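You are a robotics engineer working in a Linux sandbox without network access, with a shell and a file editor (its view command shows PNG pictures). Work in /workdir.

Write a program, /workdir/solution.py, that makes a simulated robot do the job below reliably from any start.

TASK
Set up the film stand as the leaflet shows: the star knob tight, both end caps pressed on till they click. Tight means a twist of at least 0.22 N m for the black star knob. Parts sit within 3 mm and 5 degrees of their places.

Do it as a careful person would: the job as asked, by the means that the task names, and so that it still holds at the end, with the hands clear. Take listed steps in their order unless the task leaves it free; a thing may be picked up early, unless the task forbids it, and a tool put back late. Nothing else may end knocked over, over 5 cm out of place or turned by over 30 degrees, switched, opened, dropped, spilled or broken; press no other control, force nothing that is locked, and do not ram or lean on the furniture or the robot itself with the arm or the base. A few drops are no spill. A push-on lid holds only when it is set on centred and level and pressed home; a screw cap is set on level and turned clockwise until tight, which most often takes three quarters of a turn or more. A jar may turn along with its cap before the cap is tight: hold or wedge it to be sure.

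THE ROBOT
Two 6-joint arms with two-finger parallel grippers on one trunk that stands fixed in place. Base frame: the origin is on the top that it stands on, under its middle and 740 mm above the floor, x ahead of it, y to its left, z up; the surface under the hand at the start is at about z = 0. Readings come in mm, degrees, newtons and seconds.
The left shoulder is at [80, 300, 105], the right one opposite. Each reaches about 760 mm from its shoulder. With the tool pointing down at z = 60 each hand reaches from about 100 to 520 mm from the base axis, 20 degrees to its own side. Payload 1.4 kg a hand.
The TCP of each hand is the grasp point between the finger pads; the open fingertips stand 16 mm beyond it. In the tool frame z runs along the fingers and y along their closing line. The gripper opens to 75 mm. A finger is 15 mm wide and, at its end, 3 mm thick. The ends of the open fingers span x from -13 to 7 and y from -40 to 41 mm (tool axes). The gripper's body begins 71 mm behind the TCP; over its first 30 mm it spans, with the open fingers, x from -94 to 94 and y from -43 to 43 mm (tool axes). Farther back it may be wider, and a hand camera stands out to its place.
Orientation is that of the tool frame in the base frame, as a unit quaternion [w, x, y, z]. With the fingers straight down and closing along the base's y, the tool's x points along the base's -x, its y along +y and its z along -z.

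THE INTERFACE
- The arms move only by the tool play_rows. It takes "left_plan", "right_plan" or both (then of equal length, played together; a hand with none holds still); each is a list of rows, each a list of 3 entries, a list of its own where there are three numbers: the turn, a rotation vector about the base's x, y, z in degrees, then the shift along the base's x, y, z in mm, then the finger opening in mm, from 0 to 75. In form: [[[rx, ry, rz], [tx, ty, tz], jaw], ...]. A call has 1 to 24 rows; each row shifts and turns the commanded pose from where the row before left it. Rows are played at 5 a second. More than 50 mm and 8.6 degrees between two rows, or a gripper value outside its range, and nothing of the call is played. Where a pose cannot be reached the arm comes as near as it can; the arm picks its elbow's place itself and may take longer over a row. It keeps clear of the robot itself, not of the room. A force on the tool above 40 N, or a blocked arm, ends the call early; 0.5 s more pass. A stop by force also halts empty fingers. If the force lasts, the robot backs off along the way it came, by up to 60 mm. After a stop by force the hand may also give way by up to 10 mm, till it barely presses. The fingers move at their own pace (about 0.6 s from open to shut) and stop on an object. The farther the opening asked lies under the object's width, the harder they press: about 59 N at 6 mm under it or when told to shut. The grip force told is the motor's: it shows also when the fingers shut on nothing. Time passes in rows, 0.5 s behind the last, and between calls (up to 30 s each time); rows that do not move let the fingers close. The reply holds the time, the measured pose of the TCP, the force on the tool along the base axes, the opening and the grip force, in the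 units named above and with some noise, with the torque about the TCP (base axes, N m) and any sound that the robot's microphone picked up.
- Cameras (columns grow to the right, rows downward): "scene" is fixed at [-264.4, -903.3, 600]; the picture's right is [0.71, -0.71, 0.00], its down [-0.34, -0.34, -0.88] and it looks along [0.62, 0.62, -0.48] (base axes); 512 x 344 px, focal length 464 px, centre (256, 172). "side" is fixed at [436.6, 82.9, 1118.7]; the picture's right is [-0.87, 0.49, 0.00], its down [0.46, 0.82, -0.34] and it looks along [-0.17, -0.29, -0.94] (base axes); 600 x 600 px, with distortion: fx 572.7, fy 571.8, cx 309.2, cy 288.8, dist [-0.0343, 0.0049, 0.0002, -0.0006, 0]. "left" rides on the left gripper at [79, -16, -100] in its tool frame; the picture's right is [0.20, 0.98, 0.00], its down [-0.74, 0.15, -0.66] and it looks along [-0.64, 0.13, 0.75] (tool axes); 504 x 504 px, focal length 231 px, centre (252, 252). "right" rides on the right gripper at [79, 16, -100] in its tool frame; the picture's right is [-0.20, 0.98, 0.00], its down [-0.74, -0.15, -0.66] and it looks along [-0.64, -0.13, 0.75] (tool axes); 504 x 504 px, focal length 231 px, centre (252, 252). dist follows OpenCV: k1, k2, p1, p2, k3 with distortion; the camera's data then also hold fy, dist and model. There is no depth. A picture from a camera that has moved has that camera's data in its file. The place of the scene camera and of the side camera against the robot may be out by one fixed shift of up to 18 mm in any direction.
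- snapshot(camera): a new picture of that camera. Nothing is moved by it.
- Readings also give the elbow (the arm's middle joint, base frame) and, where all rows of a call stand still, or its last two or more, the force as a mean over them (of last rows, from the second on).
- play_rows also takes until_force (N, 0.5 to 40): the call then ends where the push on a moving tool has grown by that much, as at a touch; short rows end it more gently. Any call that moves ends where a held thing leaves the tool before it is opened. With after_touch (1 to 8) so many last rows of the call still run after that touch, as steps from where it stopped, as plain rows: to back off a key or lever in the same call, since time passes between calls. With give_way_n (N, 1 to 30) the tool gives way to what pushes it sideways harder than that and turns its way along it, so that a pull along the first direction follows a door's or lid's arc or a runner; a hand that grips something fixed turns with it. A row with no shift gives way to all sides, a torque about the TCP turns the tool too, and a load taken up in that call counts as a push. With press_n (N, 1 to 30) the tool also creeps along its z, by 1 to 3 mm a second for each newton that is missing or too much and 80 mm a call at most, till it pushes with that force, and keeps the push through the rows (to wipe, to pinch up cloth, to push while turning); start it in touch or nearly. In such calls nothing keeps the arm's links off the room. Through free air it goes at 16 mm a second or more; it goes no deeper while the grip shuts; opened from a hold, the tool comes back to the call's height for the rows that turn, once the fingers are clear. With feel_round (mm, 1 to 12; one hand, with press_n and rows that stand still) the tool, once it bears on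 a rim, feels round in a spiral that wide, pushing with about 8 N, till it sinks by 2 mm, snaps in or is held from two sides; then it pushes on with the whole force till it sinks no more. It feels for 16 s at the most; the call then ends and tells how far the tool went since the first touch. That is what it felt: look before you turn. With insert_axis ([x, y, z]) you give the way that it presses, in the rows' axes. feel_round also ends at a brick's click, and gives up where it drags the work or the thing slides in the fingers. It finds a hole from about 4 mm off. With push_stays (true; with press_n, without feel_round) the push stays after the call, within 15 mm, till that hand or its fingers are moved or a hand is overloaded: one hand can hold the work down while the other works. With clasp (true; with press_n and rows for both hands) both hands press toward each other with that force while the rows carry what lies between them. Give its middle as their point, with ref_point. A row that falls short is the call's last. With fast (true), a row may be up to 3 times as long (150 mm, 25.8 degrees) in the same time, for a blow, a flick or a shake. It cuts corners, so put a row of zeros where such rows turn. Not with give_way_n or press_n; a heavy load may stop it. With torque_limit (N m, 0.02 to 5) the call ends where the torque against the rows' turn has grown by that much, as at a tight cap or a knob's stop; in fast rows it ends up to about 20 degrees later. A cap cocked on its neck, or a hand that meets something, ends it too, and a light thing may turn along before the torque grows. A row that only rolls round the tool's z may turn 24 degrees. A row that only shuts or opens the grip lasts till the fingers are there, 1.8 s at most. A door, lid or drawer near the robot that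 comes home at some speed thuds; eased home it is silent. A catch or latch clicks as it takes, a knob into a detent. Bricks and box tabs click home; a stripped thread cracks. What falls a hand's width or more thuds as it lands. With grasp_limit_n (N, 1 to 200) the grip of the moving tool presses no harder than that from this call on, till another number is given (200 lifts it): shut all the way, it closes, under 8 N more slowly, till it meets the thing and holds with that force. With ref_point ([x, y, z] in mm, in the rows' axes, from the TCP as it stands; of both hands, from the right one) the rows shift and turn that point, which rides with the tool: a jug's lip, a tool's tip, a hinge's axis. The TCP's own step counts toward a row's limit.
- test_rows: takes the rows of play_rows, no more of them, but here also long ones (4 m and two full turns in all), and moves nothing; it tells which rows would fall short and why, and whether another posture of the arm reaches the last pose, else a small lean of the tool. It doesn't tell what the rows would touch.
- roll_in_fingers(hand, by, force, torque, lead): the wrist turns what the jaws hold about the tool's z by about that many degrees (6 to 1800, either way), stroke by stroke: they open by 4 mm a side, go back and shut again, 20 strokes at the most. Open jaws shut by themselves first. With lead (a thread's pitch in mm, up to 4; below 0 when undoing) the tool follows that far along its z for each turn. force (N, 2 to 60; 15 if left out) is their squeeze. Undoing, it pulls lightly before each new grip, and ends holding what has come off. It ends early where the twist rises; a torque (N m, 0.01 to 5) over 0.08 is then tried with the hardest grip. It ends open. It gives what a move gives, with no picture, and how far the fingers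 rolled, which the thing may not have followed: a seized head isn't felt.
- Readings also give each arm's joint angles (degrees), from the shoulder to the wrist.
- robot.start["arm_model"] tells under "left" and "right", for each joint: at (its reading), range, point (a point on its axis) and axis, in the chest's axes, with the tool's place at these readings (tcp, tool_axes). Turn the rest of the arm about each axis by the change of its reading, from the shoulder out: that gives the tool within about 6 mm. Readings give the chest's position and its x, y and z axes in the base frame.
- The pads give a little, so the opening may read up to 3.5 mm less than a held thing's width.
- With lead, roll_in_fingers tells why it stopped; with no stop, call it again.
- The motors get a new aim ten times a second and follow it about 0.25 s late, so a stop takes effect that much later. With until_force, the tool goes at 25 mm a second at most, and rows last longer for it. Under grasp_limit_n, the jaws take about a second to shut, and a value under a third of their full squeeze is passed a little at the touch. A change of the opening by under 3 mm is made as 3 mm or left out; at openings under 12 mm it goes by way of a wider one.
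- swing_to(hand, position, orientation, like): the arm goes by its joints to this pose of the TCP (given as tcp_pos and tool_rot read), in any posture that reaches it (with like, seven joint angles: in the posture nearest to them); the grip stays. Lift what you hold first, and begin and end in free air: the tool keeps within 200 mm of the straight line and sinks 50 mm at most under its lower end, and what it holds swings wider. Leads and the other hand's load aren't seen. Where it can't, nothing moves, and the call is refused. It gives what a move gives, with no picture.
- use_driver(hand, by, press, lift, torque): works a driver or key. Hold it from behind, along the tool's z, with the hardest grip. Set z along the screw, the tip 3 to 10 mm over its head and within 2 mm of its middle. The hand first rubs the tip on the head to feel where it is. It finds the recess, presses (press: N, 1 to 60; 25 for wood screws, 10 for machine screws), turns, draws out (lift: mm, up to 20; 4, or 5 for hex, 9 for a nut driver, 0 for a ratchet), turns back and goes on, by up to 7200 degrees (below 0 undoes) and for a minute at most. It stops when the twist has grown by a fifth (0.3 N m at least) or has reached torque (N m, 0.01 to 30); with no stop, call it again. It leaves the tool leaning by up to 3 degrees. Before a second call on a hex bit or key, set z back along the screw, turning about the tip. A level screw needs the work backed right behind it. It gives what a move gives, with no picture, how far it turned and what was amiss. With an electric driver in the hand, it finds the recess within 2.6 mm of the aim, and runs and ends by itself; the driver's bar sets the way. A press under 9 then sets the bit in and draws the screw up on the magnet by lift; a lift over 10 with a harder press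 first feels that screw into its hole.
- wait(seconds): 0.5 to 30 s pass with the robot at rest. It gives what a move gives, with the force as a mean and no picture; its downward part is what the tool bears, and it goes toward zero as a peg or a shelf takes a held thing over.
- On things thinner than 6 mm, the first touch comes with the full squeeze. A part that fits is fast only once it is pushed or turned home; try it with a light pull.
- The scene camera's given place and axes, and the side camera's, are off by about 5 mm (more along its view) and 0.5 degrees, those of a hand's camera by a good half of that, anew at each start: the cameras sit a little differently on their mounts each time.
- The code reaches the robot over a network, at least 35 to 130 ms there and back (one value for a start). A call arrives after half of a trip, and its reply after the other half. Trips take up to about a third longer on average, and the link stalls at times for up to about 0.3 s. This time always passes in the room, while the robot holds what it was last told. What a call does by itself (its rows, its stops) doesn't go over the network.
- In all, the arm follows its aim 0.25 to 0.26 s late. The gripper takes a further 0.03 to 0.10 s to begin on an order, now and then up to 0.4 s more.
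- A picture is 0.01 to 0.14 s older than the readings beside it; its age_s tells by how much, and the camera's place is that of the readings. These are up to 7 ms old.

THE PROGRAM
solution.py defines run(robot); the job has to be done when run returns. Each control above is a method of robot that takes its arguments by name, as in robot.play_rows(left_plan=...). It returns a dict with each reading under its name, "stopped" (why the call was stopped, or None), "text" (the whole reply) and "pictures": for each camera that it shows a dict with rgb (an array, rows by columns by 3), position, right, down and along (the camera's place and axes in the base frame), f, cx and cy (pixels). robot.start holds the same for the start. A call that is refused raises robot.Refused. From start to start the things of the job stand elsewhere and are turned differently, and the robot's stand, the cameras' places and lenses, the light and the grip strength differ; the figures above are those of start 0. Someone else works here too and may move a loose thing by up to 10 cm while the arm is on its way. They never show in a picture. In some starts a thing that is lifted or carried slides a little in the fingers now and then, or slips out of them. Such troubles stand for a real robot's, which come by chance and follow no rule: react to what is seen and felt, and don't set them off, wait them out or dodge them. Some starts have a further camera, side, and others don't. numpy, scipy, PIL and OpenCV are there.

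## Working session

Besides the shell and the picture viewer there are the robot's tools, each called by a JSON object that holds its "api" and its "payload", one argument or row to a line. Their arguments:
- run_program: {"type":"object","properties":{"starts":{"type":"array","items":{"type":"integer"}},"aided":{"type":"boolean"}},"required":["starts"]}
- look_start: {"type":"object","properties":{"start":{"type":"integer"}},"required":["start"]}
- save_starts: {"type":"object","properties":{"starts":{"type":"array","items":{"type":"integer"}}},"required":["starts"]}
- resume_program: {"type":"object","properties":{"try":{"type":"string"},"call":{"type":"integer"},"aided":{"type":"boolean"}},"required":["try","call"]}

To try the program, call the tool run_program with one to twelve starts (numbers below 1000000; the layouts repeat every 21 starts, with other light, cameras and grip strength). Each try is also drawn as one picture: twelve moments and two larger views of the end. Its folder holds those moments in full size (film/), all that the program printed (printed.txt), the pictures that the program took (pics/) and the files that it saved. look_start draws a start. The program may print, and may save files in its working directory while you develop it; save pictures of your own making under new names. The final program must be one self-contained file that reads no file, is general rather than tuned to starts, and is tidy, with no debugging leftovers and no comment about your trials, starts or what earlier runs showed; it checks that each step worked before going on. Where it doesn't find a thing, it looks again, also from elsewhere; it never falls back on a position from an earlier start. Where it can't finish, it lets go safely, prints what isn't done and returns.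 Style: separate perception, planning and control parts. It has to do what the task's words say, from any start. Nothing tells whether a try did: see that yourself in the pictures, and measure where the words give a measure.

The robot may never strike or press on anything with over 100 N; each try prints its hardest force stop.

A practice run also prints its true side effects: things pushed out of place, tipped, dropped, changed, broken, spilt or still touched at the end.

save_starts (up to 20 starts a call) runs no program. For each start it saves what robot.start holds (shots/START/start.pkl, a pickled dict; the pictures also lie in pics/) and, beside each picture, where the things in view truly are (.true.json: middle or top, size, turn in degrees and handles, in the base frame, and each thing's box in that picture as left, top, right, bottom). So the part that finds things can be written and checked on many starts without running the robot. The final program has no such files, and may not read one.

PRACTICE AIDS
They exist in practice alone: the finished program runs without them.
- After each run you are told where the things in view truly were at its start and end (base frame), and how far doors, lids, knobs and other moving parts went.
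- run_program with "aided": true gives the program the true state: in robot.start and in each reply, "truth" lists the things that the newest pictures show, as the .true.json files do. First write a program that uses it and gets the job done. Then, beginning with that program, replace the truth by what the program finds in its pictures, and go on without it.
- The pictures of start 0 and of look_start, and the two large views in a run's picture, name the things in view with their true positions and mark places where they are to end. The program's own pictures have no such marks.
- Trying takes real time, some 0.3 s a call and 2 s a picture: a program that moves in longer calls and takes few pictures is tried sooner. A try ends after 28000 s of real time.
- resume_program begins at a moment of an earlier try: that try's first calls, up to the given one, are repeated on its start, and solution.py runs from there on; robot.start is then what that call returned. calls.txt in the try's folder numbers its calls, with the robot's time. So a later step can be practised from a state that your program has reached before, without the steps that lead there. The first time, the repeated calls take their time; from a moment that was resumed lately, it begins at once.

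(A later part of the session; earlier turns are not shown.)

```bash
cd /workdir; cat src/s4_scene.py
```

```text
# ======================================================================================
# Perception: calibration and the state of the table
# ======================================================================================

class Calibration:
    """A Kalman filter over the errors of both arms and the poses of some things.

    An arm's errors are six joint offsets, a nudge of the whole arm and a nudge of its camera. The whole arm is
    nudged about where the tool is in the home posture, and the joint offsets do not shift the tool there.
    """

    HOME = vec(0, 25, 72, 83, 0, 0)
    USUAL_ERRORS = vec(0, 1.1, -0.6, 1, 0, 0, 0, 0, 0, 0, -1.1, 0, 0, 0, 0, 0, 0, 0)
    ARM_ERRORS = spread(0.8, 0.4, 0.7, 2.5, 1.7, 2, 2, 2.5, 2.5, 0.25, 0.25, 0.1, 2.3, 2.3, 2.3, 0.25, 0.25, 0.25)
    PICTURE_ERRORS = spread(0.06, 0.08, *[0.06] * 4, 0.1, 0.1, 0.1, 0, 0, 0, 0.1, 0.1, 0.1, 0.03, 0.03, 0.03)
    SHAPE_ERRORS = spread(0.2, 0.2, 0.2, 0.15, 0.15, 0.15)

    def __init__(self):
        self.errors = {hand: self.USUAL_ERRORS.copy() for hand in HANDS}
        self.things = []
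        self.cov = block_diag(self.ARM_ERRORS, self.ARM_ERRORS)

    def offset(self, hand, errors):
        read, true = forward(hand, [self.HOME, self.HOME + errors[:6]])[:, :3, 3]
        return nudge(shift(read), errors[6:12]) @ shift(-true)

    def links(self, hand, joints, extra=0):
        """Where the arm's links truly are at these readings. The upper arm stays on its base."""
        errors = self.errors[hand] + extra
        offset, (upper, *others) = self.offset(hand, errors), link_poses(hand, joints + errors[:6])
        return [upper] + [offset @ link for link in others]

    def tool(self, hand, joints):
        return self.links(hand, joints)[3]

    def joints(self, hand, poses, margin=2.0):
        """The readings at which the tool truly has these poses; NaN where out of reach."""
        errors = self.errors[hand]
        joints = solve_joints(hand, inverse(self.offset(hand, errors)) @ poses) - errors[:6]
        return within_limits(hand, joints, margin)

    def camera(self, picture, extra=0):
        mount = nudge(CAMERA_MOUNT[picture.hand], (self.errors[picture.hand] + extra)[12:])
        return self.links(picture.hand, picture.joints, extra)[3] @ mount

    def span(self, owner):
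        if owner in HANDS:
            return slice(0, 18) if owner == "left" else slice(18, 36)
        first = 36 + 6 * self.things.index(owner)
        return slice(first, first + 6)

    def track(self, thing, cov):
        """Starts to follow a thing from its present pose: the stand for good, a part in place of the last."""
        self.things = self.things[:1] + [thing]
        size = self.span(thing).start
        self.cov = block_diag(self.cov[:size, :size], cov)

    def slopes(self, picture, pose):
        """How a pose seems to move in a picture with each of the arm's errors."""
        camera = self.camera(picture)
        return np.array([difference(camera @ inverse(self.camera(picture, step)) @ pose, pose)
                         for step in np.eye(18) * 0.01]).T * 100

    def doubt(self, picture, pose, thing=None, in_hand=False):
        """How a pose as seen in a picture depends on the filter's state, and its covariance."""
        slopes = self.slopes(picture, pose)
        if in_hand:
            slopes[:, :12] = 0
        rows = np.zeros((6, len(self.cov)))
        rows[:, self.span(picture.hand)] = slopes
        if thing:
            rows[:, self.span(thing)] = np.eye(6)
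        return rows, rows @ self.cov @ rows.T + slopes @ self.PICTURE_ERRORS @ slopes.T + self.SHAPE_ERRORS

    def learn(self, rows, cov, pose, fit):
        """Takes in a fit that was made from the prior (pose, cov), unless it is far-fetched."""
        step, weights = difference(fit.pose, pose), np.linalg.inv(cov)
        if step @ weights @ step > 40:
            return False
        gain = self.cov @ rows.T @ weights
        change = gain @ step
        self.cov = self.cov - gain @ (cov - fit.cov) @ gain.T
        for hand in HANDS:
            self.errors[hand] += change[self.span(hand)]
        for thing in self.things:
            thing.pose = nudge(thing.pose, change[self.span(thing)])
        return True


def table_tone(pictures):
    """The table's greenness and warmth in a camera: the commonest tone among the pale greens."""
    tones = np.vstack([picture.tones()[:220:4, ::4].reshape(-1, 3) for picture in pictures])
    tones = tones[tones[:, 0] > np.log(70), 1:]
    counts, greens, warms = np.histogram2d(*tones.T, [np.arange(0.08, 0.33, 0.01), np.arange(-0.25, 0.3, 0.02)])
    row, column = np.unravel_index(ndimage.uniform_filter(counts, 5, mode="constant").argmax(), counts.shape)
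    tone = vec(greens[row], warms[column])
    for _ in range(3):
        near = tones[np.all(np.abs(tones - tone) < (0.03, 0.06), 1)]
        tone = np.median(near, 0) if len(near) else tone
    return tone


class Scene:
    """What is known of the table: the stand, the leaflet, the wall, the parts and the free room."""

    def __init__(self):
        self.calibration = Calibration()
        self.tones = {}
        self.stand = self.leaflet = self.wall = None
        self.things, self.traces, self.phantoms = [], [], []

    def solids(self, without=(), also=()):
        """The convex bodies of all that stands on the table, each with its pose."""
        shapes = [(ROBOT_FEET, np.eye(4)), (LEAFLET_BULK, self.leaflet.pose)]
        shapes += [(t.kind.shape, t.pose) for t in (self.stand, *self.things, *also) if t not in without]
        return [(solid, pose) for shape, pose in shapes for solid in shape.solids]

    def view(self, picture, without=(), held=()):
        """A picture with all that may hide things in it; held things come as (kind, pose in the tool)."""
        tool, jaw = self.calibration.tool(picture.hand, picture.joints), round(picture.jaw)
        screens = [(fingers(jaw), tool, 1.2), (palm(jaw), tool, 2.0), (ROBOT_FEET, np.eye(4), 0.0)]
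        screens += [(kind.shape, tool @ pose, 1.5) for kind, pose in held]
        if self.leaflet and self.leaflet not in without:
            screens.append((LEAFLET_BULK, self.leaflet.pose, 2.0))
        screens += [(thing.kind.shape, thing.pose, 1.0) for thing in [self.stand] + self.things
                    if thing and thing not in without]
        return View(picture, self.calibration.camera(picture), self.tones[picture.hand], screens)

    def calibrate_on_fingers(self, picture):
        tool, jaw = self.calibration.tool(picture.hand, picture.joints), round(picture.jaw, 1)
        screens = [(palm(round(jaw)), tool, 2.0)]
        view = View(picture, self.calibration.camera(picture), self.tones[picture.hand], screens)
        rows, cov = self.calibration.doubt(picture, tool, in_hand=True)
        fit = fit_pose(view, fingers(jaw), "black", tool, cov)
        return fit.support > 0.5 and self.calibration.learn(rows, cov, tool, fit)

    def observe(self, picture, thing, held=()):
        """Refines a tracked thing and the calibration by a picture. Gives the fit if it is sound."""
        view = self.view(picture, without=[thing], held=held)
        if view.open_to(thing.inside).mean() < 0.1:
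            return None
        rows, cov = self.calibration.doubt(picture, thing.pose, thing)
        fit = fit_pose(view, thing.kind.shape, thing.kind.colour, thing.pose, cov)
        if fit.support < 0.55 or fit.count < 25:
            return None
        seen = inverse(view.camera) @ fit.pose
        if not self.calibration.learn(rows, cov, thing.pose, fit):
            return None
        fit.pose = self.calibration.camera(picture) @ seen
        return fit

    def check(self, picture, thing, cov, height=0):
        """Fits a thing near its believed pose, or a height above it; None if too little of it can be seen."""
        view, pose = self.view(picture, without=[thing]), raised(thing.pose, height)
        fit = fit_pose(view, thing.kind.shape, thing.kind.colour, pose, cov + self.calibration.doubt(picture, pose)[1])
        return fit if fit.count >= 20 and fit.share > 0.3 else None

    def see_on_post(self, picture, thing, depth):
        """The sound fits of a thing at its seat and at the top of its post, which is `depth` higher."""
        play = spread(0.6, 0.6, 4, 0.3, 0.3, 25 if thing.kind is KNOB else 0.5)
        fits = [self.check(picture, thing, play, height) for height in (0, depth)]
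        return [fit for fit in fits if fit and fit.support > 0.55]

    def is_reversed(self, picture, cap):
        """Whether a cap's dark hole shows at the wrong end, or not at the right one. Its outline does not tell.

        Seen straight on, the hole's bottom is as bright as the closed end.
        """
        view = self.view(picture, without=[cap])
        slant = angle_between(apply(inverse(cap.pose), view.camera[:3, 3]), UP)
        rings = apply(cap.pose, np.array([circle(radius, CAP.height * (slant < 90)) for radius in (1.5, 6.3)]))
        middle, edge = np.median(sample(picture.tones(), view.pixels(rings))[..., 0], 1)
        return view.open_to(rings[0]).all() and (slant < 60 if middle < edge - 0.65 else 120 < slant < 152)

    def review(self, picture, but=None):
        """Corrects the places of the loose things near the camera, and forgets those that are gone."""
        for thing in [t for t in self.things if not t.fitted and t is not but]:
            if self.range_to(picture, thing.middle) > 330:
                continue
            fit = self.check(picture, thing, thing.play(3, 0.7, 3))
            if fit and fit.share > 0.7 and fit.support > 0.65 and fit.quality > 0.3:
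                thing.pose = fit.pose
                self.settle(thing)
            elif fit and fit.share > 0.7 and fit.support < 0.45 and fit.tint < 0.12:
                self.lose(thing, thing.place)

    def lose(self, thing, where):
        """Notes that a thing's place is no longer known, and where to look for it first."""
        self.things = [other for other in self.things if other is not thing]
        self.traces.append(where)

    def see_load(self, picture, kind, pose):
        """Finds a held thing near its believed pose in the tool, or farther off if it has clearly slid or tilted."""
        view, tool = self.view(picture), self.calibration.tool(picture.hand, picture.joints)
        axes, pose = block_diag(tool[:3, :3], tool[:3, :3]), tool @ pose
        doubt = self.calibration.doubt(picture, pose, in_hand=True)[1]
        firm = spread(1.5, 0.3, 1.5, 0.4, 1.5, 0.4)
        loose = spread(5, 0.5, 5, 1, 8, 6 if kind.symmetry else 1)
        fits = [fit_pose(view, kind.shape, kind.colour, pose, axes @ firm @ axes.T + doubt)]
        fits += [fit_pose(view, kind.shape, kind.colour, raised(pose, -slide), axes @ loose @ axes.T + doubt)
                 for slide in np.arange(0, 0.6 * kind.height, 12)]
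        fit = max(fits, key=lambda fit: fit.support + 0.1 * (fit is fits[0])
                  - angle_between(fit.pose[:3, 2], pose[:3, 2]) / 70)
        return fit if fit.support > 0.5 else None

    def sight(self, picture, points, without=()):
        """How well a picture shows each point, from 0 to 1."""
        view = self.view(picture, without)
        return view.open_to(points) * np.minimum(1, (280 / norm(points - view.camera[:3, 3])) ** 2)

    def find_stand(self, pictures):
        """Tries each patch of blue as the stand, and calibrates both arms on the best."""
        best = Fit(None, None)
        for picture in pictures:
            view = self.view(picture)
            labels = cv2.connectedComponents(cv2.erode(view.mask("blue"), None).astype(np.uint8))[1]
            for label in np.flatnonzero(np.bincount(labels.ravel())[1:] > 1200) + 1:
                points = view.ground(np.argwhere(labels == label)[::5, ::-1].astype(float), 11)
                middle, sides, yaw = cv2.minAreaRect(points[:, :2].astype(np.float32))
                if not (90 < min(sides) < 170 and 170 < max(sides) < 290 and norm(vec(*middle)) < 750):
                    continue
                for half_turn in (0, 180):
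                    pose = shift(*middle, 0) @ turn(2, yaw + half_turn + 90 * (sides[0] > sides[1]))
                    cov = self.calibration.doubt(picture, pose)[1] + spread(8, 8, 1, 0.1, 0.1, 3)
                    fit = fit_pose(view, STAND.shape, "blue", pose, cov)
                    if fit.quality * fit.share > best.quality * best.share:
                        best, best_picture = fit, picture
        if best.quality * best.share < 0.45:
            return False
        self.stand = Thing(STAND, shift(*best.pose[:2, 3], 0) @ turn(2, heading(best.pose[:, 0])))
        self.calibration.track(self.stand, spread(15, 15, 0.2, 0.05, 0.05, 3))
        for picture in sorted(pictures, key=lambda p: (p is not best_picture, self.range_to(p, self.stand.place))):
            if self.view(picture, [self.stand]).open_to(apply(self.stand.pose, STAND.shape.corners[:8])).mean() > 0.45:
                self.observe(picture, self.stand)
        return True

    def range_to(self, picture, point):
        return norm(self.calibration.camera(picture)[:3, 3] - point)

    def find_leaflet(self, pictures):
        """The leaflet stands behind the stand; its paper must fill the board in all pictures."""
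        views = [self.view(picture) for picture in pictures]
        spans = np.linspace(-0.98, 0.98, 12), np.linspace(0.02, 0.98, 9)
        board = np.array([(210 * u, -96 + 139 * v, 265 * v) for u in spans[0] for v in spans[1]])
        fringe = np.array([(u, -96 + 139 * v, 265 * v) for u in (-228, 228) for v in spans[1]]
                          + [(210 * u, y, z) for u in spans[0] for y, z in ((-112, 0), (52, 280))])

        def agreement(poses):
            total = 0
            for view in views:
                paper = cv2.morphologyEx(view.mask("paper"), cv2.MORPH_CLOSE, np.ones((9, 9)))[:260] * 2 - 1
                paper = cv2.copyMakeBorder(paper[1:, 1:], 1, 1, 1, 1, cv2.BORDER_CONSTANT)
                total = total + sample(paper, view.pixels(apply(poses, board))).mean(1)
                total = total - 0.5 * sample(np.maximum(paper, 0), view.pixels(apply(poses, fringe))).mean(1)
            return total

        pose, random = self.stand.pose @ shift(260, 0, 0) @ turn(2, -90), np.random.default_rng(0)
        for scatter in (60, 25, 10, 4):
            poses = np.array([nudge(pose, step * scatter * vec(1, 1, 0, 0, 0, 0.15))
                              for step in random.standard_normal((500, 6))] + [pose])
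            pose = poses[agreement(poses).argmax()]
        fits = [fit_pose(view, LEAFLET.shape, "paper", pose, spread(6, 6, 1, 0.3, 0.3, 1.5)) for view in views]
        fits = [fit for fit in fits if fit.quality > 0.35 and fit.share > 0.4]
        step = np.median([difference(fit.pose, pose) for fit in fits] or np.zeros((1, 6)), 0)
        self.leaflet = Thing(LEAFLET, nudge(pose, step * vec(1, 1, 0, 0, 0, 1)))

    def near_table(self, points):
        """Within the arms' reach, clear of their feet and this side of the wall."""
        reach = np.min([norm((points - arm_base(hand))[..., :2]) for hand in HANDS], 0)
        return (reach > 105) & (reach < 780) & (points[..., 0] > -120) & (self.wall_distance(points) > 10)

    def wall_distance(self, points):
        return self.wall - points @ self.stand.pose[:3, 0]

    def floor_height(self, thing):
        """The height of what is under a thing's middle."""
        eye = vec(*thing.middle[:2], max(thing.bottom, 6) + 9)
        drops = [solid.entry(apply(inverse(pose), eye), -pose[2:3, :3], 0.6)[0] for solid, pose in self.solids([thing])]
        return eye[2] - min([eye[2]] + [drop for drop in drops if drop > 0])

    def clearance(self, thing, move=0):
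        """How far a thing is from the nearest other one, or would be after a move."""
        skin = apply(thing.pose, thing.kind.shape.skin(4)) + move
        return min(solid.distance(apply(inverse(pose), skin)).min() for solid, pose in self.solids([thing]))

    def settle(self, thing):
        """Sets a thing's pose to the nearest in which it can rest, unless it leans or hangs on something."""
        pose = max(thing.ends, key=lambda end: end[2, 2])
        angle = min((rest for rest, _ in thing.kind.rests), key=lambda rest: abs(rest - thing.angle))
        floor, rest = self.floor_height(thing), thing.kind.resting(angle)
        thing.askew = (abs(angle - thing.angle) > 5 or thing.bottom > floor + 12) and self.clearance(thing) < 6
        if not thing.askew:
            axis = 2 if angle % 180 else 0
            pose = shift(*thing.middle[:2], floor) @ turn(2, heading(pose[:, axis]) - heading(rest[:, axis])) @ rest
        thing.pose = pose

    def patches(self, view, kind):
        """The pixels of each patch of a kind's colour that is not yet accounted for."""
        pixels = np.argwhere(cv2.morphologyEx(view.mask(kind.colour), cv2.MORPH_OPEN, np.ones((2, 2)))[::2, ::2])
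        pixels = pixels[:, ::-1] * 2.0
        points = view.ground(pixels, kind.height * 0.6)
        near = (norm(points - view.camera[:3, 3]) < 700) & self.near_table(points)
        pixels, points = pixels[near], points[near]
        keep = (self.view(view.picture, [self.stand]).open_to(points)
                & view.open_to(view.ground(pixels, 0.3 * kind.height + 13)))
        marks = np.zeros(view.picture.raw[::2, ::2].shape[:2], np.uint8)
        marks[tuple(pixels[keep, ::-1].astype(int).T // 2)] = 1
        count, labels = cv2.connectedComponents(marks)
        patches = [np.argwhere(labels == label)[:, ::-1] * 2.0 for label in range(1, count)]
        return [patch for patch in patches if len(patch) >= 4]

    def lay(self, view, kind, patch, angle, level):
        """A thing that rests at an angle from upright, lengthwise along a patch seen at a share of its height."""
        rest, floor = kind.resting(angle), 0
        for _ in range(2):
            points = view.ground(patch, floor + 2 * level * Thing(kind, rest).middle[2])[:, :2]
            yaw = heading(np.linalg.svd(points - points.mean(0), full_matrices=False)[2][0])
            thing = Thing(kind, shift(*points.mean(0), floor) @ turn(2, yaw) @ rest)
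            floor = self.floor_height(thing)
        return thing

    def guesses(self, view, kind, patch, angle, leaning):
        """Things at an angle from upright that might show as a patch.

        A patch that is too big may be several things, one that is too small just a thing's top.
        """
        whole = self.lay(view, kind, patch, angle, 0.57)
        outline = view.pixels(apply(whole.pose, kind.shape.corners)).astype(np.float32)
        ratio = 4 * len(patch) / max(1.0, cv2.contourArea(cv2.convexHull(outline)))
        if not (0.25 if angle else 0.12) < ratio < 8:
            return
        starts = patch[np.linspace(0, len(patch) - 1, round(ratio) if ratio > 1.7 else 1).astype(int)]
        groups = vq(patch, kmeans(patch, starts)[0])[0]
        for group, level in itertools.product(np.unique(groups), [0.57] + [1] * (ratio < 0.7 and kind is ROLLER)):
            thing = self.lay(view, kind, patch[groups == group], angle, level)
            for yaw in range(0, 180 if kind.two_ended else 360, 45) if angle % 180 else [0]:
                yield Thing(kind, turned(thing.pose, thing.middle, yaw))
                if leaning and self.clearance(thing) < 12:
                    yield Thing(kind, turned(thing.pose, thing.middle, yaw), askew=True)

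    def confirm(self, guess, views):
        """Follows a guess through the views, nearest first. Gives the thing, rated by its best views."""
        thing, kind, marks, weights = replace(guess), guess.kind, [0.0], [600.0 ** -2 / 4]
        cov = thing.play(3, 2, 4)
        for view in sorted(views, key=lambda v: norm(v.camera[:3, 3] - guess.place)):
            if len(marks) > 5 or view.open_to(thing.inside).mean() < 0.6:
                continue
            blur = self.calibration.doubt(view.picture, thing.pose)[1] * 0.3 + spread(1, 1, 0.5, 0.1, 0.1, 0.3)
            fit = fit_pose(view, kind.shape, kind.colour, thing.pose, cov + blur)
            marks.append(fit.quality)
            weights.append(norm(view.camera[:3, 3] - guess.place) ** -2)
            if fit.quality > 0.5:
                gain = cov @ np.linalg.inv(cov + blur)
                thing.pose = nudge(thing.pose, gain @ difference(fit.pose, thing.pose))
                cov = cov - gain @ (cov + blur - fit.cov) @ gain.T
        if thing.askew:
            afloat = 3 + abs(self.clearance(thing)) + max(0, -thing.bottom)
        else:
            afloat = abs(thing.bottom - self.floor_height(thing))
        refuted = sum(other.kind is kind and norm(other.middle - thing.middle) < 30 for other in self.phantoms)
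        thing.quality = np.average(marks, weights=weights) - 0.012 * afloat - 0.1 * refuted
        return thing

    def candidates(self, kind, fresh, views, fallen):
        found = []
        for view, (angle, _) in itertools.product(fresh, kind.rests if fallen else kind.rests[:1]):
            for patch in self.patches(view, kind):
                for guess in self.guesses(view, kind, patch, angle, fallen):
                    if not fallen and any(norm(t.middle - guess.middle) < 15 and t.quality > 0.65 for t in found):
                        continue
                    doubt = 4 + 0.2 * max(kind.shape.radius, kind.height / 2)
                    fit = fit_pose(view, kind.shape, kind.colour, guess.pose, guess.play(doubt, 2.5, 20))
                    if fit.quality > 0.5 and fit.share > 0.5 and not any(
                            norm(difference(t.pose, fit.pose)) < 4 for t in found):
                        found.append(self.confirm(replace(guess, pose=fit.pose), views))
        return found

    def loose(self):
        """The parts that are still to be fitted."""
        return [thing for thing in self.things if not thing.fitted and thing.kind is not HOLDER]

    def missing(self):
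        return [kind for kind in LOOSE_KINDS if sum(t.kind is kind for t in self.things) < kind.count]

    def find_parts(self, fresh, pictures=None, fallen=True):
        """Looks in the fresh pictures for all that is missing, and confirms it in all the pictures. Gives the finds.

        What is found first hides its pixels from a second round.
        """
        pictures, known = pictures or fresh, len(self.things)
        for least in (0.62, 0.5):
            views, before = [self.view(picture) for picture in pictures], len(self.things)
            if least > 0.5 or before > known:
                found = [thing for kind in self.missing()
                         for thing in self.candidates(kind, views[-len(fresh):], views, fallen)]
            for thing in sorted(found, key=lambda t: -t.quality):
                if thing.quality < least or thing.kind not in self.missing() or any(map(thing.overlaps, self.things)):
                    continue
                if any(other.kind.colour == thing.kind.colour for other in self.things[before:]):
                    thing = self.confirm(thing, [self.view(picture) for picture in pictures])
                if thing.quality > least:
                    self.things.append(thing)
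            for thing in self.things[known:]:
                self.settle(thing)
        return self.things[known:]

    def reconsider(self, thing, pictures):
        """Replaces a thing by what close pictures show at or near its place, if they show one of its kind."""
        self.things.remove(thing)
        views = [self.view(picture) for picture in pictures]
        found = [self.confirm(thing, views)] + self.candidates(thing.kind, views, views, fallen=True)
        found = [new for new in found if norm(new.middle - thing.middle) < 150 and new.quality > 0.56
                 and not any(map(new.overlaps, self.things))]
        if not found:
            self.phantoms.append(thing)
            self.lose(thing, thing.place)
            return
        new = max(found, key=lambda new: new.quality)
        if new.kind is CAP and angle_between(new.pose[:3, 2], thing.pose[:3, 2]) > 120:
            new.pose = new.reversed  # a cap's outline can't overrule what is known of its open end
        self.things.append(new)
        self.settle(new)

    def map_table(self, pictures):
        """Notes where bare table is seen, and from that how far off the wall is."""
        self.cells = np.stack(np.meshgrid(np.arange(-150, 950, 5.0), np.arange(-900, 900, 5.0), [0.0],
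                                          indexing="ij"), -1)[:, :, 0]
        self.bare = np.zeros(self.cells.shape[:2], bool)
        for picture in pictures:
            view = self.view(picture)
            seen = sample(cv2.erode(view.mask("table"), None), view.pixels(self.cells)) > 0.9
            seen &= (norm(self.cells - view.camera[:3, 3]) < 800) & picture.inside(view.pixels(self.cells))
            self.bare |= seen
        patches = ndimage.label(ndimage.binary_opening(self.bare, iterations=2))[0]
        main = patches == np.bincount(patches[patches > 0]).argmax()
        self.wall = np.percentile(self.cells[main] @ self.stand.pose[:3, 0], 99.8)
```

```bash
cd /workdir; head -300 src/s5_planning.py
```

```text
# ======================================================================================
# Planning: grips, free ways and places to set things down
# ======================================================================================

def perch(yaw, roll):
    """A drawn-in posture in which the hand is high above everything."""
    return vec(yaw, -25, 88, 86, 0, roll)


def nearest_hand(point):
    return min(HANDS, key=lambda hand: norm(arm_base(hand) - point))


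@dataclass
class Grip:
    """The tool's pose in a held thing's frame.

    Where there is no room to come square to a thing, the closing fingers turn it clockwise by `skew`.
    """
    pose: np.ndarray
    cost: float
    skew: float = 0.0


def grips(tips, tilts, asides=(0,), skews=(0,)):
    """Grips from above, with the fingertips at a height over the thing's foot."""
    for tilt, aside, skew in itertools.product(tilts, asides, skews):
        pose = tool_pose(np.zeros(3), 0, tilt)
        on_axis, *corners = apply(pose, np.array([(1 + tilt / 15, 0, 16), (-4.4, 0, 16), (6, 0, 16)]))
        pose = shift(aside - on_axis[0], 0, tips - min(corner[2] for corner in corners)) @ pose
        yield Grip(pose, ((tilt - 8) / 14) ** 2 + abs(skew) / 8, skew)


def pinches(thing, height, angle):
    """Grips that turn a thing to an angle from upright: the hand leans one way to take it and the other to leave it."""
    spin = turn(2, thing.kind.symmetry / 2 * (45 < thing.angle < 135))
    depth = 12.5 if thing.kind.width < 20 else 11
    for tilt, way in itertools.product(range(-42, 69, 4), (1, -1)):
        after = tilt + way * (thing.angle - angle)
        if -42 <= after <= 68 and (thing.angle - angle > 20 or tilt % 3 == 0):
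            pose = spin @ tool_pose(UP * height, 0, tilt + way * thing.angle) @ shift(-1, 0, -depth)
            yield Grip(pose, ((tilt - 8) / 25) ** 2 + ((after - 8) / 25) ** 2)


def touches():
    """Poses of the shut hand with its fingertips on the origin. To lean far, it rolls its camera to the side."""
    for tilt, roll in ((8, 0), (24, 0), (40, 0), (55, 0), (60, 90), (60, -90), (68, 90), (68, -90)):
        pose = tool_pose(np.zeros(3), 0, tilt) @ turn(2, roll)
        tips = apply(pose, fingers(0).corners[fingers(0).corners[:, 2] > 15])
        yield shift(-tips[tips[:, 2] < tips[:, 2].min() + 0.1].mean(0)) @ pose


def grip_groups(thing, seat):
    """Groups of grips for taking a thing to a seat, the handier ones first."""
    kind, angle, groups = thing.kind, angle_between(seat.pose[:3, 2], UP), []
    usual, high = kind.tips
    steep = (8, 24, 32) if seat.on_post else (8, 24, 40, 43, 46, 49, 51, 53, 55, 59, 63)
    if angle < 1:
        groups += [grips(usual, range(0, steep[2] + 1, 8)), [*grips(high, steep), *grips(usual, (-8, -16, -24, -32))]]
    if angle < 1 and kind is TIE_BAR:
        groups += [grips(usual, range(-16, 33, 8), asides=(-22, 22)),
                   grips(usual, (-8, 16, *steep[:5]), skews=(-36, -24, -12, 12, 24, 36))]
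    if thing.angle > 45 and kind is TIE_BAR:
        on_edge = shift(0, kind.width / 2, kind.height / 2) @ turn(0, 90)
        groups += [[replace(grip, pose=on_edge @ grip.pose) for grip in grips(15, range(-16, 41, 8))]]
    if thing.angle > 5 and not seat.on_post:
        groups += [pinches(thing, height, angle) for height in kind.pinches]
    return groups


def release_angles(kind, below=360):
    """Angles from upright at which to let go of a thing so that it comes to lie in a rest below some angle."""
    return [angle for rest, most in kind.rests if rest < below for angle in np.unique(np.linspace(rest, most, 3))]


def arm_balls(links):
    """Centres and radii of balls that cover an arm down to its gripper."""
    centres = [apply(link, np.array(balls, float)[:, :3]) for link, balls in zip(links, ARM_BALLS)]
    return np.concatenate(centres, -2), vec(*(ball[3] for balls in ARM_BALLS for ball in balls))


@lru_cache(maxsize=None)
def hand_points(hand, jaw):
    """Points on the hand in the tool's frame, each with the room that it wants round it."""
    parts = ((fingers(jaw).skin(4), 0), (palm(jaw).skin(10), 3), (hand_camera(hand).skin(10), 5))
    return np.vstack([points for points, _ in parts]), np.concatenate([[room] * len(points) for points, room in parts])


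@dataclass(eq=False)
class Load:
    """A thing in a hand, its pose in the tool's frame and how wide it is between the fingers."""
    thing: Thing
    pose: np.ndarray
    width: float = 0.0


@dataclass
class Option:
    """A pose of the tool at which it takes or leaves a thing, reached in a straight line from `away`."""
    cost: float
    pose: np.ndarray
    away: np.ndarray


@dataclass
class Seat:
    """Where a thing is to go: from `rise` above, let go at most `slide` above, with room to turn by `twist`."""
    pose: np.ndarray
    rise: float = 30.0
    slide: float = 0.0
    twist: float = 0.0
    on_post: bool = False


@dataclass
class Transfer:
    cost: float
    hand: str
    thing: Thing
    grip: Grip
    seat: Seat
    pick: Option
    place: Option


@dataclass
class Drag:
    hand: str
    touch: Option
    move: np.ndarray


def cheapest(ways):
    return min(filter(None, ways), key=lambda way: way.cost, default=None)


@dataclass
class Planner:
    """Plans for one arm at a time, while the other is at rest."""
    scene: Scene
    least_gap: float = 2.5  # round the hand where it takes or leaves a thing
    foreseen: tuple = ()  # things to reckon with that are not there yet
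    rests: dict = field(default_factory=lambda: {hand: perch(0, 0) for hand in HANDS})
    failed_picks: list = field(default_factory=list)

    PICK_LIFT, TRAVEL_HEIGHT, DRAG, FREE_ROOMS = 50, 85, 50, (14, 6, 6)

    @property
    def calibration(self):
        return self.scene.calibration

    @property
    def tighter(self):
        """The same planner with less of a margin."""
        return replace(self, least_gap=self.least_gap - 1.5)

    def choose_rests(self):
        """An idle arm turns as far outward as the wall and the leaflet let it."""
        for hand, outward in HANDS.items():
            postures = np.array([perch(outward * yaw, 0) for yaw in range(0, 61, 10)])
            free = np.logical_and.accumulate(self.gaps(hand, postures, 75) > 50)
            self.rests[hand] = postures[max(0, free.sum() - 1)]

    # ---------------------------------------------------------------- room round the arm

    def gaps(self, *args, **options):
        return self.rooms(*args, **options).min(0)

    def rooms(self, hand, joints, jaw, load=None, without=(), close=False):
        """The room round the arm in each posture: to the things and to itself, to the other arm and to the pole.

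        Close work may come right down to what lies under it.
        """
        links = self.calibration.links(hand, joints)
        local, wanted = hand_points(hand, round(jaw))
        if load:
            skin = apply(load.pose, load.thing.kind.shape.skin(6))
            local, wanted = np.vstack([local, skin]), np.r_[wanted, np.ones(len(skin))]
        centres, radii = arm_balls(links)
        points = np.concatenate([apply(links[3], local), centres[:, 4:]], 1).astype(np.float32)
        wanted = np.r_[wanted, radii[4:] + 5]
        lowest = (points[..., 2] - wanted).min(1)
        gaps = np.where(close & (lowest > 1), 50.0, lowest)
        gaps = np.minimum(gaps, (self.scene.wall_distance(points) - wanted - 10).min(1))
        low, high = points.min(1) - 90, points.max(1) + 90
        for solid, pose in self.scene.solids(without, self.foreseen):
            corners = apply(pose, solid.corners)
            first, last = corners.min(0), corners.max(0)
            rows = np.flatnonzero(np.all((high > first) & (low < last), 1) & ~(close & (lowest > last[2] + 1)))
            beyond = np.maximum(first - points[rows], points[rows] - last).max(-1) - wanted
            row, column = np.nonzero(beyond < 25)
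            distance = solid.distance(apply(inverse(pose), points[rows[row], column])) - wanted[column]
            np.minimum.at(gaps, rows[row], np.maximum(distance, beyond[row, column]))
        own = norm(points[:, :len(local), None] - centres[:, None, :4]) - radii[:4]
        return np.array([np.minimum(gaps, own.min((1, 2)) - 5), self.gaps_to_other_arm(hand, points, wanted),
                         self.gaps_as_read(hand, joints, jaw)])

    def gaps_as_read(self, hand, joints, jaw):
        """The robot keeps its hand off its pole by the readings, not by where the hand truly is."""
        tools, gaps = forward(hand, joints), np.full(len(joints), np.inf)
        near = norm(tools[:, :2, 3]) < 180
        if near.any():
            gaps[near] = ROBOT_POLE.distance(apply(tools[near], hand_points(hand, round(jaw))[0][::2])).min(1) + 3
        return gaps

    def gaps_to_other_arm(self, hand, points, wanted):
        other = next(other for other in HANDS if other != hand)
        links = self.calibration.links(other, self.rests[other])
        centres, radii = arm_balls(links)
        centres = np.vstack([centres[1:], apply(links[3], np.array([(-35, 0, -50), (79, 0, -100)]))])
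        step = np.r_[0:points.shape[1] - 11:12, points.shape[1] - 11:points.shape[1]]
        return (norm(points[:, step, None] - centres) - wanted[step, None] - np.r_[radii[1:], 90, 45] - 25).min((1, 2))

    def route(self, hand, start, goal, jaw, load=None, without=()):
        """Postures that lead the arm to the goal through free air, high above the table if it can be; or None."""
        ends = np.array([start, goal])
        end_rooms, end_places = self.rooms(hand, ends, jaw, load, without)[:, None], forward(hand, ends)[:, :3, 3]
        height = self.TRAVEL_HEIGHT + 16 + (load.thing.kind.tips[0] if load else 0)
        random = np.random.default_rng(0)

        def free(a, b, climb):
            line = np.linspace(a, b, int(np.abs(b - a).max() / 2.5) + 2)
            offsets = forward(hand, line)[:, None, :3, 3] - end_places
            floor = np.minimum(height, (end_places[:, 2] + climb * norm(offsets[..., :2])).min(1) - 4)
            if climb and np.any(offsets[:, 0, 2] + end_places[0, 2] < floor):
                return False
            wanted = np.minimum(self.FREE_ROOMS, (end_rooms - 1.5 + 0.15 * np.maximum(norm(offsets) - 40, 0)).min(2).T)
            return np.all(self.rooms(hand, line, jaw, load, without).T >= wanted)

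        def exits(joints, climb, scatter):
            tool = self.calibration.tool(hand, joints)
            lifts = [UP * 35, UP * 80] + list(random.normal(UP * 25, (40, 40, 20), (6 * scatter, 3)))
            ways = [[joints]] + [[joints, self.calibration.joints(hand, shift(lift) @ tool)] for lift in lifts]
            ways = [way for way in ways if np.isfinite(way).all() and free(way[0], way[-1], climb)]
            for way, share in itertools.product(list(ways), (0.3, 0.6, 1.0)):
                high = way[-1] + share * (perch(joints[0], joints[5]) - way[-1])
                ways.append(way + [within_limits(hand, high + scatter * random.normal(0, (12, 9, 12, 15, 9, 25)), 1)])
            return [way for way in ways if np.isfinite(way).all() and free(*([joints] + way)[-2:], climb)]

        if free(start, goal, 0.6):
            return [goal]
        for climb, scatter in ((0.6, 0), (0, 0), (0, 1), (0, 1), (0, 2)):
            pairs = itertools.product(exits(start, climb, scatter), exits(goal, climb, scatter))
            for out, back in sorted(pairs, key=lambda p: np.abs(np.diff(p[0] + p[1][::-1], axis=0)).max(1).sum())[:40]:
                if free(out[-1], back[-1], climb):
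                    return out[1:] + back[::-1]
        return None

    # ---------------------------------------------------------------- grips

    def rate(self, hand, poses, shifts, jaw, without):
        """The cost of working at each of the tool's poses after each shift; infinite where it can't be."""
        shifted = np.array([poses] * len(shifts))
        shifted[..., :3, 3] += np.reshape(shifts, (len(shifts), -1, 3))
        joints = self.calibration.joints(hand, shifted)
        reached = np.isfinite(joints).all(-1) & np.isfinite(joints[-1]).all(-1)
        costs = np.full(reached.shape, np.inf)
        if reached.any():
            joints = joints[reached]
            gaps = self.gaps(hand, joints, jaw, without=without, close=True)
            low, high = JOINT_LIMITS[hand]
            strain = np.maximum(0, 1 - np.minimum(joints - low, high - joints) / 10).sum(1)
            cost = 16 / np.clip(gaps, 1, 16) + strain + np.abs(joints[:, 4]) / 60 + np.abs(joints[:, 5]) / 200
            costs[reached] = np.where(gaps > self.least_gap, cost, np.inf)
        return costs

    def rate_sight(self, hand, thing, tool, without=()):
        """The cost of what hides a thing from the camera at a pose of the tool; infinite if too much does."""
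        eye, points = (tool @ CAMERA_MOUNT[hand])[:3, 3], thing.inside
        shown = np.ones(len(points), bool)
        for other in [self.scene.stand] + self.scene.things:
            if other not in (thing, *without) and norm(other.place - thing.place) < 220:
                rays = (points - eye) @ other.pose[:3, :3]
                shown &= other.kind.shape.entry(apply(inverse(other.pose), eye), rays, 2.0) > 1
        return 5 * (1 - shown.mean()) if shown.mean() > 0.35 else np.inf

    def rate_picks(self, hand, thing, poses, aways, without=()):
        """The cost of taking a thing at each of the tool's poses; the camera has to see it on the way down."""
        shifts = [share * aways for share in (0, 0.28, 0.6, 1)]
        costs = self.rate(hand, poses, shifts, thing.kind.opening, (thing, *without)).max(0)
        for k in np.flatnonzero(np.isfinite(costs)):
            failures = sum(norm(difference(poses[k], pose)) < 20 for pose in self.failed_picks)
            costs[k] += self.rate_sight(hand, thing, shift(aways[k]) @ poses[k], without)
            costs[k] += 8 * failures if failures < 2 else np.inf
        return costs

    def is_free(self, thing, seat, without=()):
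        """Whether no loose thing is in a thing's own way down to its seat."""
        poses = np.array([raised(seat.pose, height) for height in np.arange(0, seat.rise, 5)])
        points = apply(poses, thing.kind.shape.skin(6))
        near = [t for t in self.scene.things
                if not t.fitted and t not in (thing, *without) and norm(t.place - seat.pose[:3, 3]) < 200]
        return all(other.kind.shape.distance(apply(inverse(other.pose), points)).min() > 4 for other in near)

    def pick(self, hand, thing, grip, without=()):
        """The best way to take a thing with a grip, or None. A slanting approach keeps square to the closing line."""
        poses, outward = [], direction(bearing(hand, thing.middle))
        for end in thing.ends:
```

```bash
cd /workdir; tail -n +301 src/s5_planning.py; cat src/s6_control.py
```

```text
            first = 0 if thing.kind.symmetry else heading((UP + 0.01 * outward) @ end[:3, :3])
            poses += list(end @ turn(2, first + np.arange(0, 360, thing.kind.symmetry or 15)) @ grip.pose)
        poses = np.array(poses)
        poses = turned(poses[(np.abs(poses[:, 2, 1]) < 0.52) & (poses[:, 2, 2] < -0.35)], thing.middle, grip.skew)
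        for back in (0, 45) if len(poses) else ():
            level = np.cross(poses[:, :3, 1], UP)
            aways = UP * self.PICK_LIFT - back * level * (level @ outward)[:, None]
            costs = self.rate_picks(hand, thing, poses, aways, without) + 8 * np.abs(poses[:, 2, 1])
            if np.isfinite(costs).any():
                return Option(costs.min() + back / 10, poses[costs.argmin()], aways[costs.argmin()])
        return None

    def place(self, hand, thing, hold, seat, without=()):
        """The best way to bring a thing to its seat while the tool has the pose `hold` in its frame, or None."""
        kind = thing.kind
        poses = seat.pose @ turn(2, np.arange(0, 360, 180 if kind is TIE_BAR else 15)) @ hold
        if seat.pose[2, 2] < 0.9999:
            poses = turned(poses[poses[:, 2, 2].argmin()], Thing(kind, seat.pose).middle, np.arange(0, 360, 15))
        drops = np.arange(0, seat.slide + 1, 5.0)
        heights = np.r_[drops, np.linspace(drops[-1], seat.rise + 2, 5)[1:]]
        costs = self.rate(hand, poses, np.outer(heights, UP), kind.opening, (thing, *without))
        turns = [np.roll(costs, step, 1) for step in range(round(seat.twist / 15) + 1)]
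        costs[:-1] = np.max(turns, 0)[:-1]
        costs = np.maximum.accumulate(costs[::-1])[::-1][:len(drops)] + drops[:, None] / 8
        if not np.isfinite(costs).any():
            return None
        drop, best = np.unravel_index(costs.argmin(), costs.shape)
        return Option(costs[drop, best], raised(poses[best], drops[drop]), UP * (seat.rise - drops[drop]))

    def transfer(self, thing, seat, without=()):
        """The best way for one hand to take a thing to its seat, or None."""
        if not self.is_free(thing, seat, without):
            return None
        for group in grip_groups(thing, seat):
            ways = []
            for hand, grip in itertools.product(HANDS, group):
                pick = self.pick(hand, thing, grip, without)
                place = pick and self.place(hand, thing, grip.pose, seat, without)
                if place:
                    ways.append(Transfer(pick.cost + place.cost + grip.cost, hand, thing, grip, seat, pick, place))
            for way in sorted(ways, key=lambda way: way.cost)[:5]:
                if self.is_passable(way, without):
                    return way
        return None

    def above(self, hand, option):
        """The posture from which an option's straight approach begins."""
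        return self.calibration.joints(hand, shift(option.away) @ option.pose, margin=-1.0)

    def is_passable(self, way, without):
        """Whether the arm can get from its rest to the thing, and with the thing to its seat."""
        hand, thing = way.hand, way.thing
        first, second = self.above(hand, way.pick), self.above(hand, way.place)
        return (self.route(hand, self.rests[hand], first, thing.kind.opening, without=without) and self.route(
            hand, first, second, thing.kind.width, Load(thing, inverse(way.grip.pose)), (thing, *without)))

    # ---------------------------------------------------------------- detours

    def free_seats(self, thing, hands, angle=0):
        """Bare places amid the things and the robot's feet; first those that are roomy, handy and off its pole."""
        scene, rest = self.scene, thing.kind.resting(angle)
        cells = scene.cells[::4, ::4][ndimage.binary_erosion(scene.bare, iterations=3)[::4, ::4]]
        solids = scene.solids([thing])
        known = np.vstack([apply(pose, solid.corners) for solid, pose in solids])
        planes = ConvexHull(known[known[:, 2] < 15, :2]).equations
        cells = cells[(cells[:, :2] @ planes[:, :2].T + planes[:, 2]).max(1) < -40]
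        room = np.min([solid.distance(apply(inverse(pose), cells + 5 * UP)) for solid, pose in solids], 0)
        room -= norm(apply(rest, thing.kind.shape.corners)[:, :2]).max()
        costs = 100 / np.clip(room, 1, 100) + sum(
            ((norm(cells - arm_base(hand) * (1, 1, 0)) - 370) / 110) ** 2 for hand in hands)
        costs += np.maximum(0, 220 - cells[:, 0]) / 20
        costs[(room < 20) | (cells[:, 0] < 110)] = np.inf
        while np.isfinite(costs).any():
            cell = cells[costs.argmin()]
            costs[norm(cells - cell) < 50] = np.inf
            between = np.mean([bearing(hand, cell) for hand in hands])
            for yaw in (between + 90, between)[:1 + (thing.kind is TIE_BAR)]:
                yield Seat(shift(cell) @ turn(2, yaw) @ rest)

    def parking(self, thing, seat=None, without=()):
        """A transfer to a free place on the table, from which the thing can go on to its seat if one is given."""
        hands = [nearest_hand(thing.place), nearest_hand((seat or thing).pose[:3, 3])]
        ways = []
        stops = (stop for stop in self.free_seats(thing, hands) if norm(stop.pose[:3, 3] - thing.place) > 60)
        for stop in itertools.islice(stops, 12):
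            second = seat and self.transfer(Thing(thing.kind, stop.pose), seat, (thing, *without))
            first = (second or not seat) and self.transfer(thing, stop, without)
            if first:
                ways.append(replace(first, cost=first.cost + (second.cost + 1.5 if second else 0)))
            if len(ways) == 3:
                break
        return cheapest(ways)

    def righting(self, thing, without=()):
        """A transfer that leaves a fallen thing upright, or where it tips into a rest that is nearer to upright."""
        for angle in release_angles(thing.kind, below=thing.angle - 20):
            for stop in itertools.islice(self.free_seats(thing, [nearest_hand(thing.place)], angle), 5):
                way = self.transfer(thing, stop, without)
                if way:
                    return way
        return None

    def relaying(self, thing, without=()):
        """A transfer of a fallen thing to where it lies handy for being righted."""
        angle = min((rest for rest, _ in thing.kind.rests), key=lambda rest: abs(rest - thing.angle))
        for stop in itertools.islice(self.free_seats(thing, [nearest_hand(thing.place)], angle), 6):
            way = self.transfer(thing, stop, without)
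            if way and self.righting(Thing(thing.kind, stop.pose), (thing, *without)):
                return way
        return None

    def next_transfer(self, things, seat=None):
        """What to do next to get one of the things to the seat, or else to a free place: move it or clear its way."""
        def best(without=()):
            fallen = [thing for thing in things if thing.angle > 20]
            direct = cheapest(self.transfer(thing, seat, without) for thing in things if seat)
            if direct and direct.pick.cost < 5:
                return direct
            return (cheapest([direct] + [self.parking(thing, seat, without) for thing in things if thing.angle < 45])
                    or cheapest(self.righting(thing, without) for thing in fallen)
                    or cheapest(self.relaying(thing, without) for thing in fallen))

        def nearness(other):
            return min(norm(other.place - it.pose[:3, 3]) for it in [seat] + things if it)

        way = best()
        for other in sorted((t for t in self.scene.loose() if t not in things), key=nearness)[:3]:
            way = way or (best([other]) and self.parking(other))
        return way

    def drag(self, thing):
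        """A way to pull a low thing toward a free place with the shut fingertips on its top, or None.

        A thing that would roll out from under them is pushed from behind instead.
        """
        def room(move):
            return self.scene.clearance(thing, move + 3 * UP)

        corners = apply(thing.pose, thing.kind.shape.corners)
        top, rolls = vec(*thing.middle[:2], corners[:, 2].max()), 45 < thing.angle < 135 and thing.kind is not TIE_BAR
        stops = itertools.islice(self.free_seats(thing, [nearest_hand(thing.place)]), 30)
        moves = [direction(heading(stop.pose[:3, 3] - top)) * self.DRAG for stop in stops if np.ptp(corners[:, 2]) < 58]
        moves = [move for move in moves if min(room(move * k / 5) for k in range(1, 6)) > min(room(0), 2.5) - 0.5]
        for move, touch in itertools.product(sorted(moves, key=lambda move: -min(room(move), 30)), touches()):
            ahead, low = move / self.DRAG, UP * (15 - top[2] if rolls else 3)
            poses = shift(top - rolls * (((top - corners) @ ahead).max() + 7) * ahead) @ turn(2, np.arange(0, 360, 15))
            shifts = [35 * UP + move / 2, low, low + move / 2, low + move]
            costs = np.array([self.rate(hand, poses @ touch, shifts, 0, [thing]).max(0) for hand in HANDS])
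            for side, k in np.argwhere(np.isfinite(costs)):
                costs[side, k] += self.rate_sight(list(HANDS)[side], thing, shift(shifts[0]) @ poses[k] @ touch)
            side, best = np.unravel_index(costs.argmin(), costs.shape)
            if np.isfinite(costs).any():
                return Drag(list(HANDS)[side], Option(costs.min(), poses[best] @ touch, shifts[0]), move)
        return None

    def can_take(self, thing):
        tries = itertools.product(itertools.chain(*grip_groups(thing, Seat(thing.pose))), HANDS)
        return any(self.pick(hand, thing, grip, self.scene.loose()) for grip, hand in tries)

    def gets_hemmed_in(self, thing):
        """Whether the steps before a thing's own would take away the room that a hand needs to take it."""
        turn_of_thing = max(k for k, step in enumerate(STEPS) if step.kind is thing.kind)
        stack = tuple(Thing(step.kind, self.scene.stand.pose @ step.pose) for step in STEPS[:turn_of_thing])
        return any(not replace(now, foreseen=stack).can_take(thing) and now.can_take(thing)
                   for now in (self, replace(self, least_gap=6)))

    def precaution(self):
        """A transfer that gets a part into the open before the growing stack hems it in, or None."""
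        for thing in self.scene.loose():
            way = not thing.stay and self.gets_hemmed_in(thing) and self.next_transfer([thing])
            if way:
                return way
            thing.stay = True
        return None

    def set_aside(self, hand, joints, load):
        """A way to put a held thing on a free place, as upright as can be, or None."""
        for angle in release_angles(load.thing.kind):
            for stop in itertools.islice(self.free_seats(load.thing, [hand], angle), 10):
                place = self.place(hand, load.thing, inverse(load.pose), replace(stop, slide=5))
                if place and self.route(hand, joints, self.above(hand, place), load.width, load):
                    return place
        return None

    # ---------------------------------------------------------------- looking

    def lookouts(self, hand):
        """Postures high above the table from which to look for things."""
        postures = np.array([(yaw, *stretch, 0, roll) for yaw in range(-90, 91, 18) for roll in (-108, -60, 60, 108)
                             for stretch in ((-25, 88, 86), (0, 80, 75), (20, 60, 70))], float)
        return postures[self.gaps(hand, postures, 75) > 20]

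    def close_ups(self, hand, thing):
        """Postures just above a thing, or else short of it, from which to look at it."""
        yaw = bearing(hand, thing.middle)
        for short in (0, 50, 100):
            poses = [tool_pose(thing.middle + height * UP - short * direction(yaw), yaw, tilt) @ turn(2, roll)
                     for height in (65, 100, 140) for tilt in (0, 20, 40) for roll in range(-100, 101, 40)]
            postures = self.calibration.joints(hand, np.array(poses))
            postures = postures[np.isfinite(postures).all(1)]
            postures = postures[self.gaps(hand, postures, 75) > 15] if len(postures) else postures
            if len(postures) > 3:
                break
        return postures

    def best_views(self, pictures, points, weights, without=()):
        """Orders pictures not yet taken by how much they would show of the weighted points."""
        def rough(picture):
            local = apply(inverse(self.calibration.camera(picture)), points)
            pixels = picture.pixels(local)
            return (picture.inside(pixels, 20) & (pixels[:, 1] < 270)) @ (weights / np.maximum(norm(local), 280) ** 2)

        return sorted(sorted(pictures, key=rough)[-12:], key=lambda p: -self.scene.sight(p, points, without) @ weights)

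    def best_close_ups(self, pictures, thing, earlier):
        """Orders pictures not yet taken by how large and steeply they would show a thing, and from how new a side."""
        def line_of_sight(picture):
            return self.calibration.camera(picture)[:3, 3] - thing.middle

        def worth(picture):
            shown = self.scene.view(picture, [thing]).open_to(thing.inside).mean()
            novelty = min([40] + [angle_between(line_of_sight(picture), line_of_sight(other)) for other in earlier])
            return shown ** 2 * novelty * line_of_sight(picture)[2] / norm(line_of_sight(picture)) ** 2

        return sorted(pictures, key=worth)[:-13:-1]


# ======================================================================================
# Control: moving one arm
# ======================================================================================

class Stuck(Exception):
    """The job can't be finished."""


class Setback(Exception):
    """A step did not go as planned; it may be tried again after a fresh look."""


def pose_of(position, rotation):
    pose = shift(vec(*position))
    pose[:3, :3] = rotation.as_matrix()
    return pose


def camera_of(data):
    return pose_of(data["position"], Rotation.from_matrix(np.array([data["right"], data["down"], data["along"]]).T))


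class Arm:
    """Moves one arm. All moves start from the readings, so that what the joints give is made up."""

    def __init__(self, robot, hand, calibration):
        self.robot, self.hand, self.calibration = robot, hand, calibration
        self.load, self.clicked = None, False
        self.read(robot.start)
        self.jaw, self.lens = self.width, robot.start["pictures"][hand]
        self.mount, self.cast = inverse(self.reading) @ camera_of(self.lens), colour_cast(self.lens["rgb"])

    def read(self, reply):
        w, x, y, z = reply[f"{self.hand}_tool_rot"]
        self.reading = pose_of(reply[f"{self.hand}_tcp_pos"], Rotation.from_quat([x, y, z, w]))
        self.joints = solve_joints(self.hand, self.reading)
        self.width, self.twist = reply[f"{self.hand}_gripper_width"], reply[f"{self.hand}_moment"][2]
        self.clicked |= any(sound in reply["text"] for sound in ("snap", "click"))
        self.stopped = reply.get("stopped")

    @property
    def tool(self):
        return self.calibration.tool(self.hand, self.joints)

    def picture(self, reply=None):
        data = (reply or self.robot.snapshot(camera=self.hand))["pictures"][self.hand]
        joints = solve_joints(self.hand, camera_of(data) @ inverse(self.mount))
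        return Picture(self.hand, data, joints, self.width, self.cast)

    def blank_picture(self, joints):
        """Stands in for the picture that the camera would take in another posture."""
        return Picture(self.hand, self.lens, joints, self.width)

    def send(self, rows, **options):
        try:
            self.read(self.robot.play_rows(**{f"{self.hand}_plan": rows}, **options))
        except self.robot.Refused as refusal:
            raise Setback(f"a move of the {self.hand} arm was refused ({refusal})") from refusal

    def play(self, poses, rest=1, start=None, **options):
        """Plays rows through poses as the readings give them. Tells whether nothing stopped it.

        A hand that is held by the work names its own start: what it gives way by must not be made up.
        The elbow is moved the more slowly the more it is stretched.
        """
        rows, still = [], [[0, 0, 0], [0, 0, 0], float(min(self.jaw, 75))]
        poses = np.array([self.reading if start is None else start] + poses)
        elbows = np.nan_to_num(solve_joints(self.hand, poses)[:, 2])
        for k in range(1, len(poses)):
            step, (least, most) = difference(poses[k], poses[k - 1]), sorted(elbows[k - 1:k + 1])
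            parts = int(max(norm(step[:3]) / 49, norm(step[3:]) / 8.5, (most - least) / max(1.5, least / 5 - 4.8))) + 1
            rows += [[(step[3:] / parts).tolist(), (step[:3] / parts).tolist(), still[2]]] * parts
        rows += [still] * rest
        for first in range(0, len(rows), 24):
            self.send(rows[first:first + 24], **options)
            stopped = self.stopped
            if self.load and self.width < self.load.width - 4:
                self.send([still] * 3)
                self.load.width = self.width
                if self.width < 5:
                    raise Setback(f"the {self.load.thing.kind.name} slipped out of the fingers")
            if stopped:
                return False
        return True

    def follow(self, postures):
        """Goes through free air from posture to posture, more slowly with a load. Backs off where it falls short."""
        poses, stride = [self.reading], 28.0 if self.load else 42.0
        for a, b in zip([self.joints] + postures, postures):
            line = forward(self.hand, np.linspace(a, b, 60))
            steps = np.abs([difference(after, before) for before, after in zip(line, line[1:])])
            length = np.r_[0, np.cumsum(np.maximum(norm(steps[:, :3]) / stride, norm(steps[:, 3:]) / 8))]
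            shares = np.interp(np.linspace(0, length[-1], int(length[-1]) + 2), length, np.linspace(0, 1, 60))
            poses += list(forward(self.hand, a + np.r_[shares[1:], 1][:, None] * (b - a)))
        if not self.play(poses[1:], rest=0):
            raise Setback(f"the {self.hand} arm was stopped on its way")
        if norm(self.reading[:3, 3] - poses[-1][:3, 3]) > 15:
            self.play([], rest=4)
        if norm(self.reading[:3, 3] - poses[-1][:3, 3]) > 20:
            reached = np.argmin([norm(difference(pose, self.reading)) for pose in poses])
            self.play(poses[:max(reached, 1)][:-4:-1])
            raise Setback(f"the {self.hand} arm fell short")

    def reaches(self, pose):
        return np.isfinite(self.calibration.joints(self.hand, pose, margin=-1.0)).all()

    def as_read(self, pose):
        if not self.reaches(pose):
            raise Setback(f"a pose is out of the {self.hand} arm's reach")
        return forward(self.hand, self.calibration.joints(self.hand, pose, margin=-1.0))

    def glide(self, pose, stride=15.0, **options):
        """Moves the tool straight to a true pose. Tells whether nothing stopped it."""
        step = difference(self.as_read(pose), self.reading)
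        count = int(max(norm(step[:3]) / stride, norm(step[3:]) / 6)) + 1
        return self.play([nudge(self.reading, step * k / count) for k in range(1, count + 1)], **options)

    def home_in(self, pose, **options):
        """Glides to a true pose, making up for the joints' friction too. Gives how far off the tool ends."""
        for _ in range(3):
            free, miss = self.glide(pose, **options), norm(difference(self.tool, pose)[:3])
            if miss < 3 or not free:
                break
        return miss

    def leave(self, away, **options):
        """Shifts the tool by a vector, or by as much of it as the arm can."""
        poses = [shift(share * away) @ self.tool for share in np.linspace(1, 0.05, 20)]
        pose = next(filter(self.reaches, poses), None)
        if pose is not None:
            self.glide(pose, **options)

    def trace(self, poses, **options):
        """Moves the tool through true poses. Tells whether nothing stopped it."""
        return self.play([self.as_read(pose) for pose in poses], **options)

    def press(self, force, **options):
        self.play([], rest=8, press_n=force, insert_axis=[0, 0, -1], **options)

    def grip(self, jaw):
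        self.jaw = jaw
        self.play([], rest=2)
```

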